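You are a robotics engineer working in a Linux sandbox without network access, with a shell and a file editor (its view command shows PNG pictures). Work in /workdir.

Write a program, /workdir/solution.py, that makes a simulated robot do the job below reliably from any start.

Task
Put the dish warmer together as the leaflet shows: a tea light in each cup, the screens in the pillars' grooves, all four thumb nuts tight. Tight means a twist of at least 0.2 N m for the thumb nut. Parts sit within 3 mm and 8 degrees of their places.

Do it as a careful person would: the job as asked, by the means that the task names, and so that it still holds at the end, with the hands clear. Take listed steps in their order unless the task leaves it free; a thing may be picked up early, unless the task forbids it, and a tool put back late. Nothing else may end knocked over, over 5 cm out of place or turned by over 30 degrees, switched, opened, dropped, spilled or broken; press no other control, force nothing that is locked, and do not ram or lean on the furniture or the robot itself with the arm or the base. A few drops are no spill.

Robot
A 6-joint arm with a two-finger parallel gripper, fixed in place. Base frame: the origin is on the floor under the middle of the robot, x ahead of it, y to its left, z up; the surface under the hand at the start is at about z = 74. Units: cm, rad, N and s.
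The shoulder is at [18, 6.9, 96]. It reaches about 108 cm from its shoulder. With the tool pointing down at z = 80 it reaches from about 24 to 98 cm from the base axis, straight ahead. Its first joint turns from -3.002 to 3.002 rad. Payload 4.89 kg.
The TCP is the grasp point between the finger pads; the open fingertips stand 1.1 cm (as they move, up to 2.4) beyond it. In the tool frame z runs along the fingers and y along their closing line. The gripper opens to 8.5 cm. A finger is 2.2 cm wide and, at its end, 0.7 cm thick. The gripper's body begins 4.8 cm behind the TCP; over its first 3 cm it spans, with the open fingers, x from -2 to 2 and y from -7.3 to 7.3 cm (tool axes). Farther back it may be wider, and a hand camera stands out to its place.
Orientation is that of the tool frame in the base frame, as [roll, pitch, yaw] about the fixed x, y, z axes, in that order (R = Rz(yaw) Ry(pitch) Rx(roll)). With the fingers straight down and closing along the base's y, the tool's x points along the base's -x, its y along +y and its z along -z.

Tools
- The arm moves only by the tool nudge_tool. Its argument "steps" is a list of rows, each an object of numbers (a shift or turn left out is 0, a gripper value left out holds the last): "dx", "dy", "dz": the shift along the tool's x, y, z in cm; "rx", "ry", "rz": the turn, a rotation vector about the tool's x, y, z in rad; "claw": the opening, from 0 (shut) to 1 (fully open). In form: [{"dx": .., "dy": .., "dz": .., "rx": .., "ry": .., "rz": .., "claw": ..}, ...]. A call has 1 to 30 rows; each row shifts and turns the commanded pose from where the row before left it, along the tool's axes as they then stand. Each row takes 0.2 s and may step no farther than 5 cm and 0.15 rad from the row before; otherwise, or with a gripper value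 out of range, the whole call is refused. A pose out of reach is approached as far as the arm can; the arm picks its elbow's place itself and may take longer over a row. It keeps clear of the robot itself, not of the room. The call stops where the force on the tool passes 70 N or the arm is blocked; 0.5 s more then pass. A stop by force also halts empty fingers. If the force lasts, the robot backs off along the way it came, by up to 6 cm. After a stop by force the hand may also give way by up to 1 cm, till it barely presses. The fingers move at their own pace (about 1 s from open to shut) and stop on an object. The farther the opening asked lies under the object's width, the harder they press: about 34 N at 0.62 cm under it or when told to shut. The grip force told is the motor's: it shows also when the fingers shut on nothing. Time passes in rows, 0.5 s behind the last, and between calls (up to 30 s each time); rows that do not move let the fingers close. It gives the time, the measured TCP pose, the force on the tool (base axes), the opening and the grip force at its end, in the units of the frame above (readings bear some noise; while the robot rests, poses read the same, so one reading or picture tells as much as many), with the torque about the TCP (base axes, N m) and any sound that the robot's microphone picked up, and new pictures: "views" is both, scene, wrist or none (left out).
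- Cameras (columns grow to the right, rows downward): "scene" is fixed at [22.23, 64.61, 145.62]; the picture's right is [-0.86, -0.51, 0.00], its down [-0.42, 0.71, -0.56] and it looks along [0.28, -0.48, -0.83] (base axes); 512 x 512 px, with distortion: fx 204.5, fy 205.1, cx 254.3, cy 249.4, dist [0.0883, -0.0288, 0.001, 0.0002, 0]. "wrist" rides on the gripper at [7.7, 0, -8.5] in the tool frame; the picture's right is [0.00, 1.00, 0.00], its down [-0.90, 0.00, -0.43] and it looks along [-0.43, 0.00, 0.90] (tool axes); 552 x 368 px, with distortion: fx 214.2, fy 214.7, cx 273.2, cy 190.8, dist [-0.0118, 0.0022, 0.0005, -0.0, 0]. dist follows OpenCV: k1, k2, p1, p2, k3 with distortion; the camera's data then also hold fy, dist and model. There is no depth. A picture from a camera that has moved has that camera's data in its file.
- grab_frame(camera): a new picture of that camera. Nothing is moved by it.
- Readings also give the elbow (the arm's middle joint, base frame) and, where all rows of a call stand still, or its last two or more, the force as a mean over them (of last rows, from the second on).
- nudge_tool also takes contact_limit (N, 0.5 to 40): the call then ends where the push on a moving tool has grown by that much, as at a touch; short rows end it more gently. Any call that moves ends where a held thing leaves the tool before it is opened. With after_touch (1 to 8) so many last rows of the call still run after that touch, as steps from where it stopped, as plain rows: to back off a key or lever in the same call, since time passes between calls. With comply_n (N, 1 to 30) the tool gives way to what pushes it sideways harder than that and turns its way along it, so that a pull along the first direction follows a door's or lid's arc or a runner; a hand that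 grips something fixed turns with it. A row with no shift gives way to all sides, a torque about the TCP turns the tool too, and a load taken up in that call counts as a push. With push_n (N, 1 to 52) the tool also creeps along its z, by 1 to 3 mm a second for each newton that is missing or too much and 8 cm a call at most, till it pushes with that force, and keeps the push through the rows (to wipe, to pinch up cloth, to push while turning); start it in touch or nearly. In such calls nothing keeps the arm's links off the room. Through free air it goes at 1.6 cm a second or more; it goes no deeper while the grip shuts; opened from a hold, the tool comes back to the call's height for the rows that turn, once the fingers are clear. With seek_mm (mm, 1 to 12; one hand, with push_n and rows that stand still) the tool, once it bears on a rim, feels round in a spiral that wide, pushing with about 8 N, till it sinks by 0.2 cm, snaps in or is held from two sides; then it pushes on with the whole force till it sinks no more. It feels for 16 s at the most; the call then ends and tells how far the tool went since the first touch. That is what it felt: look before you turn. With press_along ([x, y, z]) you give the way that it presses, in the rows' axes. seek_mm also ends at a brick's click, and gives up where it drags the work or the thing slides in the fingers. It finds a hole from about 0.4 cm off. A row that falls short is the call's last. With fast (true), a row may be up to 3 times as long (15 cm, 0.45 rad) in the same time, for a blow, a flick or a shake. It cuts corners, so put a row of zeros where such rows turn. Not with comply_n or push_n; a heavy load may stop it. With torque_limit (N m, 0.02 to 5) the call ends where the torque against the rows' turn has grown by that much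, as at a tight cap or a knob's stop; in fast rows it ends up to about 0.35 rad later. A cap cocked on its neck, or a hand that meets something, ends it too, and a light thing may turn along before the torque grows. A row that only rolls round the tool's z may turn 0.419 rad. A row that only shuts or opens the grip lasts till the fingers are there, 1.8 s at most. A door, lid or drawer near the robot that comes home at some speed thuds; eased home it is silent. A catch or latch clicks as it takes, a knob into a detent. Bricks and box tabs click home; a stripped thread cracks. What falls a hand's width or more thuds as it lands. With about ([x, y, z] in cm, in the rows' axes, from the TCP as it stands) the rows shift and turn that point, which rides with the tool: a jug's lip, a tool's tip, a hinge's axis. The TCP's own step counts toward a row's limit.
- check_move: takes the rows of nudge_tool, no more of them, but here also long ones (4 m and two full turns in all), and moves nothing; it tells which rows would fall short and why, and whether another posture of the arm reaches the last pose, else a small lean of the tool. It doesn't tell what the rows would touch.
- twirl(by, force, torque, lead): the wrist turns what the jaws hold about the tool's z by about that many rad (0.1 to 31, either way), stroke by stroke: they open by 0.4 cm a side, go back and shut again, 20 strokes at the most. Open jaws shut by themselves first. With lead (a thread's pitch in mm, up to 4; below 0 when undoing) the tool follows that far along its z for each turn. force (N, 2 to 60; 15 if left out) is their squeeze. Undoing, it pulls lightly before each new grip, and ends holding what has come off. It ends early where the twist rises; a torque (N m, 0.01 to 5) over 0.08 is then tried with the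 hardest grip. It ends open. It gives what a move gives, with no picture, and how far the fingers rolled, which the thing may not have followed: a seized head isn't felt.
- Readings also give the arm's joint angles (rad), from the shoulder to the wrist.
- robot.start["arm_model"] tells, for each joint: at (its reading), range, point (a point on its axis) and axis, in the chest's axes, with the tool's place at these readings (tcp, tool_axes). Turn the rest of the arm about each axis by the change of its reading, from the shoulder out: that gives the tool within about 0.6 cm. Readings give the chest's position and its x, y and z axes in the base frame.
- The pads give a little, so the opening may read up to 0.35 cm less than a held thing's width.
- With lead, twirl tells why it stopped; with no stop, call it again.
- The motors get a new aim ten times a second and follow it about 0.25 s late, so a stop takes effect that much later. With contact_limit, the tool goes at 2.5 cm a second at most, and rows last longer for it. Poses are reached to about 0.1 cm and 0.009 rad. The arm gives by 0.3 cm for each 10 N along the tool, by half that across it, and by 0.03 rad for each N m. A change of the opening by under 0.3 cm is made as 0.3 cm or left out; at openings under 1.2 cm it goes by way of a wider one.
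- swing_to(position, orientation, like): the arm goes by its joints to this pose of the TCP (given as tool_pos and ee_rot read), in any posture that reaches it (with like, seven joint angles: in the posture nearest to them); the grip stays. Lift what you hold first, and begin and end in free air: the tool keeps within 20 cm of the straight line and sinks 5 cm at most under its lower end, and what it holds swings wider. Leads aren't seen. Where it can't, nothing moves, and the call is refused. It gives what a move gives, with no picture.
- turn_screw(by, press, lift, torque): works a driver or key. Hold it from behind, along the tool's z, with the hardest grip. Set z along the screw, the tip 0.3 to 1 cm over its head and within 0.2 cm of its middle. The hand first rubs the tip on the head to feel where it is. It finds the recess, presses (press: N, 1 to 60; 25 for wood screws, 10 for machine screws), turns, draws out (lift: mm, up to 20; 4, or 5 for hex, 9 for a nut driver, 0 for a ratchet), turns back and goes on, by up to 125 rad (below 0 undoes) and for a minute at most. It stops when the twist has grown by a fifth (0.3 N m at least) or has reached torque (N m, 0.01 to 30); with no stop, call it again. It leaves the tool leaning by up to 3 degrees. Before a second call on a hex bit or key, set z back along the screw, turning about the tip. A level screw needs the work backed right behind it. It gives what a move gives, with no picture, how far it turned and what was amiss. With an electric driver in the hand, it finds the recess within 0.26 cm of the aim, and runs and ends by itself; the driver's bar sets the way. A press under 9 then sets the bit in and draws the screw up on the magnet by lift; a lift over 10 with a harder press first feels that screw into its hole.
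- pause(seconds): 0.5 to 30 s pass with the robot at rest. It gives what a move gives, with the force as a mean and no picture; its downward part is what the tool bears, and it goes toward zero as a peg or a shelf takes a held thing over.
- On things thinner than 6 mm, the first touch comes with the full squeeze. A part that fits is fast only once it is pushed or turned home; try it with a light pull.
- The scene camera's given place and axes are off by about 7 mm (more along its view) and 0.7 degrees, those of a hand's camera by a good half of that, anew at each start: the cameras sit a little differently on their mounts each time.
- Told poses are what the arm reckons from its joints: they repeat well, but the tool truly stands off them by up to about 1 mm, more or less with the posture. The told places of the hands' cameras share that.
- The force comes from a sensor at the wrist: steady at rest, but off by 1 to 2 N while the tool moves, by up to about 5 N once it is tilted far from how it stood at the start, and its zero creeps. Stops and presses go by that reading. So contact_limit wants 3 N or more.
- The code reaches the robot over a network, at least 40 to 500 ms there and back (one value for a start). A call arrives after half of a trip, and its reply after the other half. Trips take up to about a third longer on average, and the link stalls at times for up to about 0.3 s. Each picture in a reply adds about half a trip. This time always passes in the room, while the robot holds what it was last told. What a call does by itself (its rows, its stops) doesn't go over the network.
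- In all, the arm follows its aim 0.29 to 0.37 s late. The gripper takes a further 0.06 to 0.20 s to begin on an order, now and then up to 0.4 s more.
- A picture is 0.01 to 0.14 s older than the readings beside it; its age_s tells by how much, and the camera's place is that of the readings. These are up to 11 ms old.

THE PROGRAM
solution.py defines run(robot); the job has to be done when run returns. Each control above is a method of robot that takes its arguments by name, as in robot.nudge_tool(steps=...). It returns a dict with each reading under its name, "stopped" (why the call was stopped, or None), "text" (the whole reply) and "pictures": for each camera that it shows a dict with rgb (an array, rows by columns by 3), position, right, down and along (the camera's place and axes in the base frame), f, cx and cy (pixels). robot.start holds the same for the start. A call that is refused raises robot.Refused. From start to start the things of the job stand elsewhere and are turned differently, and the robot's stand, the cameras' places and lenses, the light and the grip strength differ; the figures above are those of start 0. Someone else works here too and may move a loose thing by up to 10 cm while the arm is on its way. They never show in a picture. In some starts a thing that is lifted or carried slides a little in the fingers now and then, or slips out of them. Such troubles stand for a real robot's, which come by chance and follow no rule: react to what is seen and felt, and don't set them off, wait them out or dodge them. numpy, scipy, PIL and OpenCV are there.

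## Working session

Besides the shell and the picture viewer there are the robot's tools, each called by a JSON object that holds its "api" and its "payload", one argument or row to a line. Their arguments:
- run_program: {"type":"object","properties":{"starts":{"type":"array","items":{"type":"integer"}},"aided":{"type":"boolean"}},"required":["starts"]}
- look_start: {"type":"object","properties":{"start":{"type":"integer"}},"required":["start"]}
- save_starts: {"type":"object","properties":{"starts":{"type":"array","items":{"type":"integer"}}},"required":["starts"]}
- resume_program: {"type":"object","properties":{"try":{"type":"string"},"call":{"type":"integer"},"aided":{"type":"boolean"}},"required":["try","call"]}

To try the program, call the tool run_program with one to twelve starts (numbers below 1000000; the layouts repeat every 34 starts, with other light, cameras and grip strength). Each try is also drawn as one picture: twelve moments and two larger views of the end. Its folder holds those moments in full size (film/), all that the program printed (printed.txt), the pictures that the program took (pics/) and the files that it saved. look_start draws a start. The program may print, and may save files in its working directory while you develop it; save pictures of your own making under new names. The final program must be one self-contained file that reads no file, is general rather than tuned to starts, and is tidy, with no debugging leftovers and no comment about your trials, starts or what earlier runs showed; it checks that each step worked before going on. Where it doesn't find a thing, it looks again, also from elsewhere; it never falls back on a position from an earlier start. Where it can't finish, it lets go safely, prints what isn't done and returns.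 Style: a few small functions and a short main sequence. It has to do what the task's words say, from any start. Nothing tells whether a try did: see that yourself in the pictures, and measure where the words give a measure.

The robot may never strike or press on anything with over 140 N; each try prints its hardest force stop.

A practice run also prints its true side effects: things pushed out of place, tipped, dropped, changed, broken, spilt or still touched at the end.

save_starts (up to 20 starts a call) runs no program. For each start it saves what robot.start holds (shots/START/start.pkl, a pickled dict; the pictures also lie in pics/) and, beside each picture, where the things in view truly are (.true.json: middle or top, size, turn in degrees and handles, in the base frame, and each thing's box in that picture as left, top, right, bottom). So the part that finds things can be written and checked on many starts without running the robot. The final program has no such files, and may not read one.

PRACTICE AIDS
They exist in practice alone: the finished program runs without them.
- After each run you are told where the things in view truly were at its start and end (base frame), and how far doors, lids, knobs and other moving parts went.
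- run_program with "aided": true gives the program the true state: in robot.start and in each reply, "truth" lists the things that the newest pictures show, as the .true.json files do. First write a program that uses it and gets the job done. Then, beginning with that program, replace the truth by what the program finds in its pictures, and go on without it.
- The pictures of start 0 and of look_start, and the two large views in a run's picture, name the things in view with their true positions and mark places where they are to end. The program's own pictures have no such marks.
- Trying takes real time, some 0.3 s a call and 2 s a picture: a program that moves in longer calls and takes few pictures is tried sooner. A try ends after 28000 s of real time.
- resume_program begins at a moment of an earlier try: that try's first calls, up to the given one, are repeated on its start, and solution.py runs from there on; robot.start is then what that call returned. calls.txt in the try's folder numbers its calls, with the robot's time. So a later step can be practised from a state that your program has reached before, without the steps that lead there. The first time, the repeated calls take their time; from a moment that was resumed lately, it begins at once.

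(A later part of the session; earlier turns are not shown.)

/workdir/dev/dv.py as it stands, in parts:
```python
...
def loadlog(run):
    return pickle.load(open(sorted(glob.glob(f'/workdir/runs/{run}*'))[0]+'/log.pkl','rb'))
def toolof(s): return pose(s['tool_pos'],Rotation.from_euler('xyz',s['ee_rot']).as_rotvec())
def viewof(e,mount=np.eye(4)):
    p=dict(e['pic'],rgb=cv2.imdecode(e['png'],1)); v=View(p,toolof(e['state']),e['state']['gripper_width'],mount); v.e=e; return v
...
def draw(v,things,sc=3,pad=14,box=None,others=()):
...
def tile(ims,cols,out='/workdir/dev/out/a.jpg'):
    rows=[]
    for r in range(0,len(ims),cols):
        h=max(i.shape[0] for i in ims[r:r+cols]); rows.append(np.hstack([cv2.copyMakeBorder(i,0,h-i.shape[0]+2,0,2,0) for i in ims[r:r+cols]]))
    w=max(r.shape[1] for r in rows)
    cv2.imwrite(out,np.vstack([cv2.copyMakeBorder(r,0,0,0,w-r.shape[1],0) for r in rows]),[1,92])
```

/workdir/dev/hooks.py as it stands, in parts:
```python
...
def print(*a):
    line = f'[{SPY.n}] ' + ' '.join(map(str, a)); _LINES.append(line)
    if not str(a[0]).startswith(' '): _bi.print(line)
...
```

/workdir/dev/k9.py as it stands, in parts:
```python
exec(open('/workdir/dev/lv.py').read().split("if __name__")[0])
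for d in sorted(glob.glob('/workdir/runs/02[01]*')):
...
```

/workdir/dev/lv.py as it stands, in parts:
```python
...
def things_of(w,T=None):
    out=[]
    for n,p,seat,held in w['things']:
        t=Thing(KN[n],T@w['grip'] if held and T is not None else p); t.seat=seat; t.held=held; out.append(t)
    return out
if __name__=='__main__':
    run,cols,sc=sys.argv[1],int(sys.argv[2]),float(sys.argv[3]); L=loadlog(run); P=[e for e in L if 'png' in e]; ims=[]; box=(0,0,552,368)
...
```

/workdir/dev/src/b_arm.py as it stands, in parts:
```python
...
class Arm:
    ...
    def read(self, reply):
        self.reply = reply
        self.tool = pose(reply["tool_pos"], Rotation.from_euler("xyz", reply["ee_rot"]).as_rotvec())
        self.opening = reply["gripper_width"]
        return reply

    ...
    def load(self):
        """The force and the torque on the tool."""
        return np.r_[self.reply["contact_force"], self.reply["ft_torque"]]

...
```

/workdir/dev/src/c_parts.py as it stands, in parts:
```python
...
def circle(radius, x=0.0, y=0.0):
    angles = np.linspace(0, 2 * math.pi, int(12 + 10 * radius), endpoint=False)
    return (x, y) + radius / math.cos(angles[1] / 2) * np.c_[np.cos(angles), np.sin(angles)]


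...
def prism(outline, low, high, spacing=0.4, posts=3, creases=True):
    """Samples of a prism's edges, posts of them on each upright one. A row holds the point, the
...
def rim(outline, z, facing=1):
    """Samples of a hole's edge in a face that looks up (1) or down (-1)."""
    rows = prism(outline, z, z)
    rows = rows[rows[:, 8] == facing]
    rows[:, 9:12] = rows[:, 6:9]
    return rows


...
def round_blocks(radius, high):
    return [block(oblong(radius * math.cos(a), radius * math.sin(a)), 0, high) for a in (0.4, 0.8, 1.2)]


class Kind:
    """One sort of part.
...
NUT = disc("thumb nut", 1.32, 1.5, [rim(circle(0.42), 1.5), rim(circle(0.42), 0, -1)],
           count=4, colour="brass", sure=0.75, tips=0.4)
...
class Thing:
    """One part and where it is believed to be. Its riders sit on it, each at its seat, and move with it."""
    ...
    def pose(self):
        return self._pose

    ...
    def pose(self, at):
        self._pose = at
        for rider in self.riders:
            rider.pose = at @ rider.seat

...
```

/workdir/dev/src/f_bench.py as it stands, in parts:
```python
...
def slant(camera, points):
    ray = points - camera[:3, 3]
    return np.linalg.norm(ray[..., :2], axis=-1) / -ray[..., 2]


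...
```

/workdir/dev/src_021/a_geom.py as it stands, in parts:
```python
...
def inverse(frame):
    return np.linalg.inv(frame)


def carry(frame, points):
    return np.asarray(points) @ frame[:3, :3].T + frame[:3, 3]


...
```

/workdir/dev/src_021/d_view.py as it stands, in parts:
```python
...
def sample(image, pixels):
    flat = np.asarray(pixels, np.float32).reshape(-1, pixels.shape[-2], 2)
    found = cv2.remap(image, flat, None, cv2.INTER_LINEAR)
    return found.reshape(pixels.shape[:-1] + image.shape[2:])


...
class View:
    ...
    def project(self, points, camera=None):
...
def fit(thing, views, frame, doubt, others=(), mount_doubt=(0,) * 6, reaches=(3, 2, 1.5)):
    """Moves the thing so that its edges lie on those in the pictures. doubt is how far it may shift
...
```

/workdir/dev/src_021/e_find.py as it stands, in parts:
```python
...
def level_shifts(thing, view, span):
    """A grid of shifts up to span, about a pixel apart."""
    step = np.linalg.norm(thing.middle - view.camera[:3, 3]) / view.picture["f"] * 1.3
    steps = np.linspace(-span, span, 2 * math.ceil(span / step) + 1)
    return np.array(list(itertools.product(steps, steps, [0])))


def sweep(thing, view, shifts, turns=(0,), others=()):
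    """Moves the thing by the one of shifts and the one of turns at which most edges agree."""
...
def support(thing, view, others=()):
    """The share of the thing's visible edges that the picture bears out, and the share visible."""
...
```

```bash
cd /workdir && cat > dev/k13.py <<'E'
exec(open('/workdir/dev/dv.py').read())
for d in sorted(glob.glob('/workdir/runs/022_*')):
    L=pickle.load(open(d+'/log.pkl','rb')); e=[e for e in L if 'png' in e][5]; v=viewof(e); c=inverse(v.tool)@v.told
    print(d[-11:],{k:e['pic'][k] for k in ('f','fy','cx','cy')},v.clear.shape,c[:3,3],c[:3,2],np.round(e['pic']['dist'],3))
for f in sorted(glob.glob('/workdir/shots/*/start.pkl'))[:40]:
    s=pickle.load(open(f,'rb')); p=s['pictures']['wrist']; T=toolof(s); print(f.split('/')[-2],carry(inverse(T),p['position']),T[:3,:3].T@p['along'],end=' | ')
E
python dev/k13.py | cut -c1-2500; python dev/lv.py 022_start11 2 1 220-224
```

```text
/022_start0 {'f': 214.2, 'fy': 214.7, 'cx': 273.2, 'cy': 190.8} (368, 552) [ 7.683  0.045 -8.482] [-0.432 -0.001  0.902] [-0.012  0.002  0.    -0.     0.   ]
/022_start1 {'f': 214.2, 'fy': 214.7, 'cx': 273.2, 'cy': 190.8} (368, 552) [ 7.707  0.048 -8.491] [-0.432  0.001  0.902] [-0.012  0.002  0.    -0.     0.   ]
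022_start10 {'f': 214.2, 'fy': 214.7, 'cx': 273.2, 'cy': 190.8} (368, 552) [ 7.685 -0.046 -8.492] [-0.43   0.002  0.903] [-0.012  0.002  0.    -0.     0.   ]
022_start11 {'f': 214.2, 'fy': 214.7, 'cx': 273.2, 'cy': 190.8} (368, 552) [ 7.667  0.025 -8.485] [-0.43   0.001  0.903] [-0.012  0.002  0.    -0.     0.   ]
022_start12 {'f': 214.2, 'fy': 214.7, 'cx': 273.2, 'cy': 190.8} (368, 552) [ 7.647 -0.015 -8.495] [-0.43  -0.     0.903] [-0.012  0.002  0.    -0.     0.   ]
/022_start2 {'f': 214.2, 'fy': 214.7, 'cx': 273.2, 'cy': 190.8} (368, 552) [ 7.667 -0.03  -8.491] [-0.431  0.     0.902] [-0.012  0.002  0.    -0.     0.   ]
/022_start5 {'f': 214.2, 'fy': 214.7, 'cx': 273.2, 'cy': 190.8} (368, 552) [ 7.647 -0.052 -8.465] [-0.429 -0.001  0.903] [-0.012  0.002  0.    -0.     0.   ]
/022_start7 {'f': 214.2, 'fy': 214.7, 'cx': 273.2, 'cy': 190.8} (368, 552) [ 7.655 -0.021 -8.49 ] [-0.43   0.001  0.903] [-0.012  0.002  0.    -0.     0.   ]
/022_start8 {'f': 214.2, 'fy': 214.7, 'cx': 273.2, 'cy': 190.8} (368, 552) [ 7.695  0.025 -8.51 ] [-0.43  -0.001  0.903] [-0.012  0.002  0.    -0.     0.   ]
/022_start9 {'f': 214.2, 'fy': 214.7, 'cx': 273.2, 'cy': 190.8} (368, 552) [ 7.7    0.074 -8.5  ] [-0.429 -0.001  0.903] [-0.012  0.002  0.    -0.     0.   ]
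0 [ 7.683  0.032 -8.496] [-0.431  0.     0.902] | 1 [ 7.66   0.018 -8.49 ] [-0.432 -0.     0.902] | 10 [ 7.66  -0.022 -8.52 ] [-0.431  0.001  0.903] | 11 [ 7.693  0.042 -8.505] [-0.429  0.     0.903] | 12 [ 7.683 -0.06  -8.485] [-0.429  0.001  0.903] | 13 [ 7.73   0.083 -8.49 ] [-0.43  -0.001  0.903] | 14 [ 7.68   0.053 -8.52 ] [-0.431 -0.     0.903] | 15 [ 7.623 -0.032 -8.515] [-0.429  0.001  0.903] | 16 [ 7.69   0.037 -8.49 ] [-0.431 -0.001  0.902] | 17 [ 7.657  0.057 -8.485] [-0.431  0.002  0.903] | 18 [ 7.64   0.001 -8.5  ] [-0.431 -0.001  0.902] | 19 [ 7.67  0.01 -8.5 ] [-0.429  0.003  0.903] | 2 [ 7.67  -0.061 -8.5  ] [-0.431  0.001  0.902] | 20 [ 7.657 -0.069 -8.475] [-0.432  0.001  0.902] | 21 [ 7.73 -0.01 -8.47] [-0.43  -0.001  0.903] | 22 [ 7.92  -0.002 -8.37 ] [-0.43   0.002  0.903] | 23 [ 7.62   0.046 -8.47 ] [-0.431 -0.001  0.902] | 24 [ 7.66  -0.037 -8.52 ] [-0.431 -0.001  0.903] | 25 [ 7.703 -0.041 -8.495] [-0.431 -0.001  0.903] | 26 [ 7.65  -0.013 -8.51 ] [-0.432 -0.     0.902] | 27 [ 7.68  -0.037 -8.5  ] [-0.431 -0.001  0.902] | 28 [ 7.72  -0.032 -8.52 ] [-0.431  0.     0.902] | 29 [ 7.703 -0.01  -8.505] [-0.43   0.001  0.903] | 3 [ 7.697  0.02  -8.505] [-0.431  0.001  0.902] | 30 [ 7.69  -0.051 -8.46 ] [-0.431  0.001  0.902] | 31 [ 7.685  0.04  -8.483] [-0.428  0.001  0.904] | 32 [ 7.75   0.002 -8.52 ] [-0.431 -0.001  0.902] | 33 [ 7.653  0.047 -8.495] [-0.43  -0.002  0.903] | 4 [ 7.68  -0.058 -8.48 ] [-0.431  0.     0.902] | 5 [ 7.693 -0.046 -8.475] [-0.429  0.     0.903] | 6 [ 7.743  0.007 -8.516] [-0.431 -0.     0.902] | 7 [ 7.67  -0.054 -8.48 ] [-0.431  0.     0.902] | 8 [ 7.7    0.037 -8.5  ] [-0.43  -0.002  0.903] | 9 [ 7.687  0.041 -8.485] [-0.429 -0.     0.903] | 
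```

View /workdir/dev/out/a.jpg

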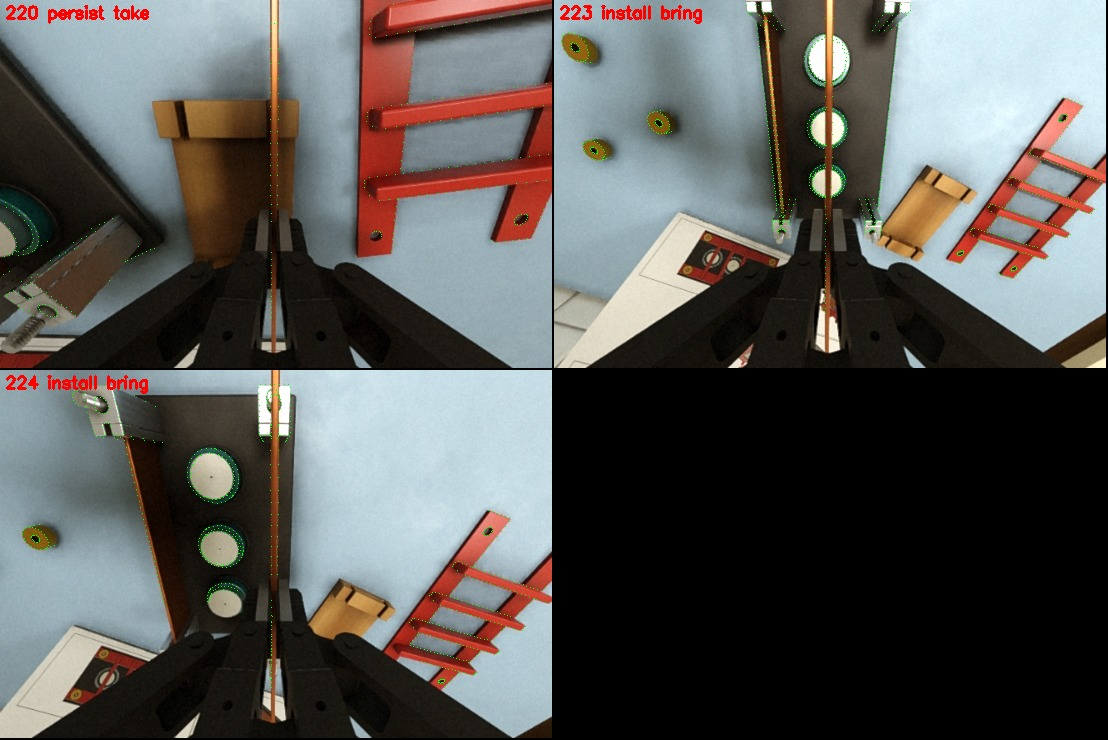

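```bash
cd /workdir && cat > dev/k14.py <<'E'
exec(open('/workdir/dev/lv.py').read().split("if __name__")[0])
ims=[]
for a in sys.argv[2:]:
    run,rng=a.split(':'); lo,hi=map(int,rng.split('-')); L=loadlog(run); P=[e for e in L if 'png' in e]
    for i,e in enumerate(P[:-1]):
        if lo<=e['n']<=hi:
            w=P[i+1]['world']; v=viewof(e,w['mount'])
            for t in things_of(w,v.tool):
                d=np.linalg.norm(t.middle-v.camera[:3,3]); p=v.project(t.middle)
                if t.kind.name.startswith(sys.argv[1]) and d<26 and 20<p[0]<530 and 20<p[1]<348 and t.seat is None and sample(v.clear,p[None])[0]>0.5:
                    r=int(t.kind.size.max()*0.8*214/d)+2; x,y=p.astype(int); c=v.picture['rgb'][max(y-r,0):y+r,max(x-r,0):x+r,::-1]
                    c=cv2.resize(np.uint8((c/255.)**0.7*255),(190,190),interpolation=cv2.INTER_CUBIC); cv2.putText(c,f"{e['n']} s{slant(v.camera,t.middle):.1f} d{d:.0f}",(2,12),0,0.45,(0,0,255),1); ims.append(c)
tile(ims[:32],8)
E
python dev/k14.py thumb 022_start1:353-364 022_start0:460-467 022_start12:20-130; python - <<'E'
import pickle
L=pickle.load(open('/workdir/runs/022_start1/log.pkl','rb'))
for e in L[350:362]:
    for t in e.get('truth') or []:
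        if t['name']=='thumb nut' and t['tilt']>5: print(e['n'],t)
E
```

```text
353 {'name': 'thumb nut', 'centre': [36.5, -32.0, 74.7], 'size': [2.7, 2.7, 1.5], 'yaw': 114.0, 'tilt': 180, 'foot_top_z': [74.0, 75.5]}
354 {'name': 'thumb nut', 'centre': [36.5, -32.0, 74.7], 'size': [2.7, 2.7, 1.5], 'yaw': 114.0, 'tilt': 180, 'foot_top_z': [74.0, 75.5]}
357 {'name': 'thumb nut', 'centre': [36.5, -32.0, 74.7], 'size': [2.7, 2.7, 1.5], 'yaw': 114.0, 'tilt': 180, 'foot_top_z': [74.0, 75.5]}
358 {'name': 'thumb nut', 'centre': [36.5, -32.0, 74.7], 'size': [2.7, 2.7, 1.5], 'yaw': 114.0, 'tilt': 180, 'foot_top_z': [74.0, 75.5]}
359 {'name': 'thumb nut', 'centre': [36.5, -32.0, 74.7], 'size': [2.7, 2.7, 1.5], 'yaw': 114.0, 'tilt': 180, 'foot_top_z': [74.0, 75.5]}
360 {'name': 'thumb nut', 'centre': [36.6, -31.9, 74.8], 'size': [2.7, 2.7, 1.5], 'yaw': 114.0, 'tilt': 180, 'foot_top_z': [74.0, 75.5]}
361 {'name': 'thumb nut', 'centre': [36.6, -31.9, 77.8], 'size': [2.7, 2.7, 1.5], 'yaw': 114.0, 'tilt': 180, 'foot_top_z': [77.0, 78.5]}
```

View /workdir/dev/out/a.jpg

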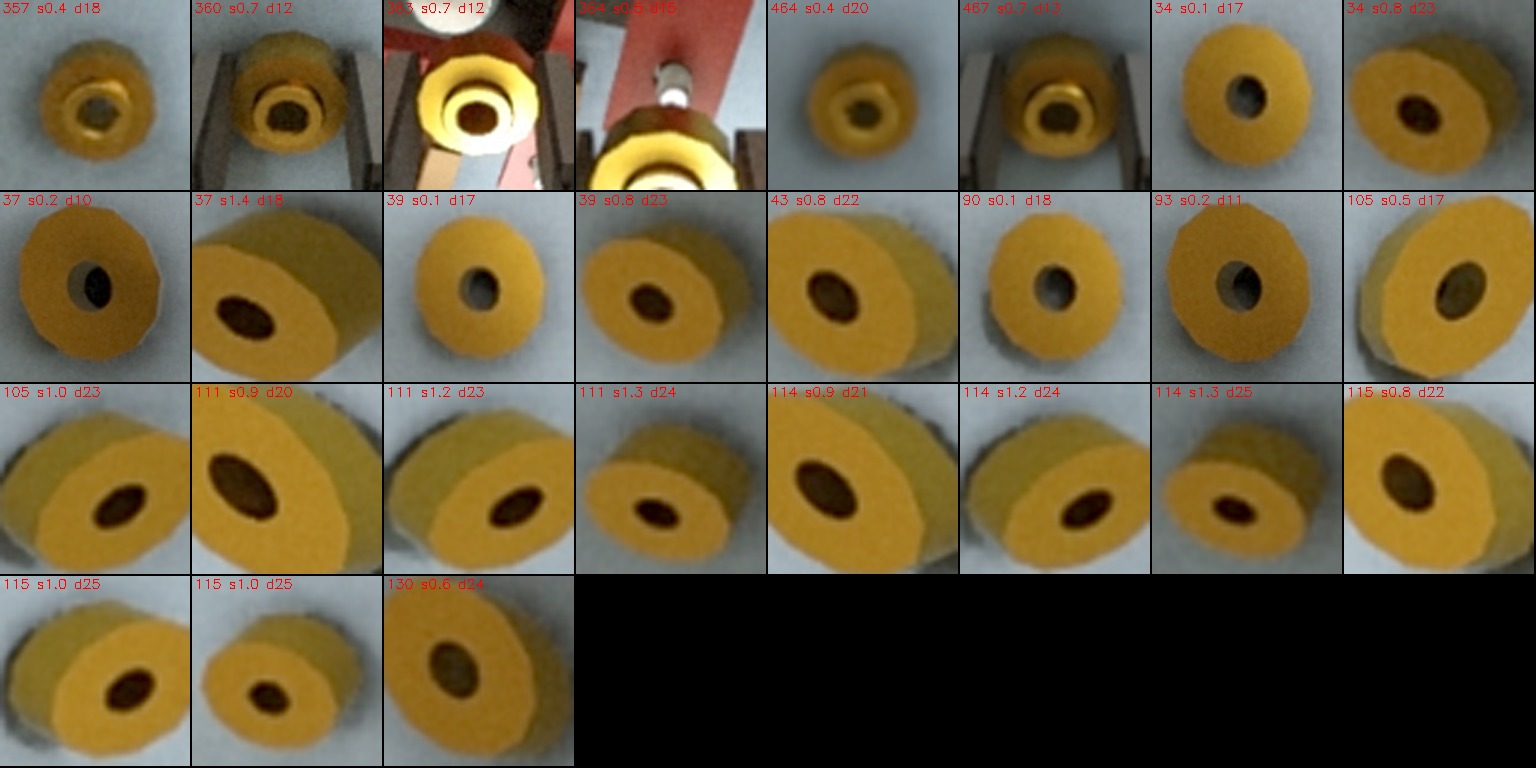

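```bash
cd /workdir && cat > dev/k15.py <<'E'
exec(open('/workdir/dev/lv.py').read().split("if __name__")[0])
V=[]
for run,n in (('022_start1',360),('022_start1',363),('022_start0',467),('022_start0',470),('022_start1',357),('022_start0',464)):
    L=loadlog(run); P=[e for e in L if 'png' in e]; i=[k for k,e in enumerate(P) if e['n']==n][0]; w=P[i+1]['world']; v=viewof(P[i],w['mount'])
    t=min([t for t in things_of(w,v.tool) if t.kind is NUT],key=lambda t:np.linalg.norm(t.middle-v.tool[:3,3])); V.append((v,t))
def mk(h,r,hole=0.42): return Kind('n',[prism(circle(1.32),h,1.5),prism(circle(r),0,h),rim(circle(0.42),1.5),rim(circle(hole),0,-1)],[[(a[0],a[1],h),b] for a,b in round_blocks(1.32,1.5)]+round_blocks(r,h))
for h in (0.15,0.2,0.25,0.3,0.35,0.4,0.5):
    row=[]
    for r in (0.65,0.7,0.75,0.8,0.85):
        K=mk(h,r); s=[]
        for v,t in V:
            u=Thing(K,t.pose@pose((0,0,1.5),(math.pi,0,0))); u.held=t.held
            sweep(u,v,level_shifts(u,v,0.3)); fit(u,[v],pose(u.middle),(0.3,0.3,0.05,0,0,0)); s.append(support(u,v)[0])
        row.append(np.mean(s))
    print(h,np.round(row,2))
K=mk(0.3,0.75); ims=[]
for v,t in V:
    u=Thing(K,t.pose@pose((0,0,1.5),(math.pi,0,0))); u.held=t.held; sweep(u,v,level_shifts(u,v,0.3)); fit(u,[v],pose(u.middle),(0.3,0.3,0.05,0,0,0)); v.picture['rgb']=np.uint8((v.picture['rgb']/255.)**0.7*255); ims.append(draw(v,[u],6,8))
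tile(ims,3)
E
python dev/k15.py
```

```text
0.15 [0.59 0.62 0.61 0.63 0.55]
0.2 [0.6  0.64 0.63 0.62 0.56]
0.25 [0.59 0.65 0.65 0.65 0.61]
0.3 [0.58 0.65 0.67 0.67 0.61]
0.35 [0.57 0.65 0.69 0.67 0.59]
0.4 [0.56 0.64 0.67 0.66 0.57]
0.5 [0.54 0.57 0.63 0.59 0.55]
```

View /workdir/dev/out/a.jpg

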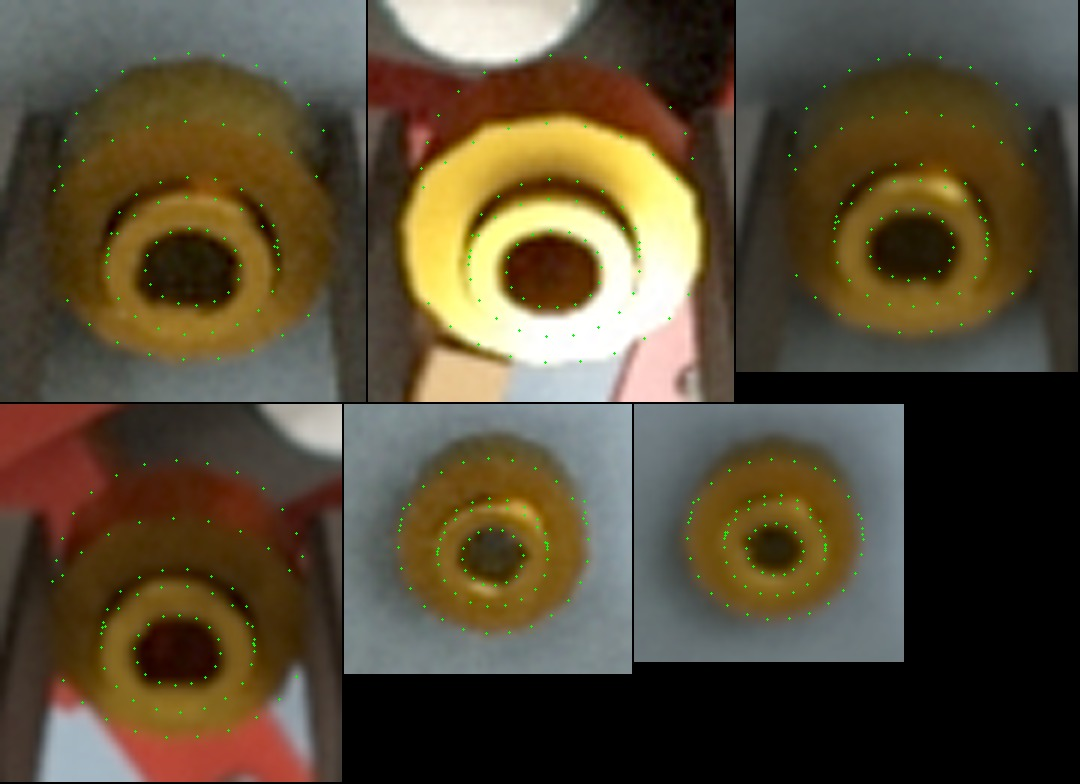

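```bash
cd /workdir && cat > dev/k16.py <<'E'
exec(open('/workdir/dev/dv.py').read())
run,xyz=sys.argv[1],np.array(eval(sys.argv[2])); lo,hi=map(int,sys.argv[3].split('-')); R=float(sys.argv[4]); ims=[]
for e in loadlog(run):
    if 'png' in e and lo<=e['n']<=hi:
        v=viewof(e,e['world']['mount']); p=v.project(xyz); d=np.linalg.norm(xyz-v.camera[:3,3])
        if 15<p[0]<535 and 15<p[1]<353 and sample(v.clear,p[None])[0]>.5:
            r=int(R*214/d); x,y=p.astype(int); c=v.picture['rgb'][max(y-r,0):y+r,max(x-r,0):x+r,::-1]
            c=cv2.resize(c,(250,250),interpolation=cv2.INTER_CUBIC); cv2.putText(c,f"{e['n']} s{slant(v.camera,xyz):.1f} d{d:.0f}",(2,12),0,0.45,(0,0,255),1); ims.append((d,c))
tile([c for d,c in sorted(ims,key=lambda a:a[0])[:12]],6)
E
python dev/k16.py 022_start5 "47.5,-55.2,75.3" 178-414 5.5
```

```text
(no output)
```

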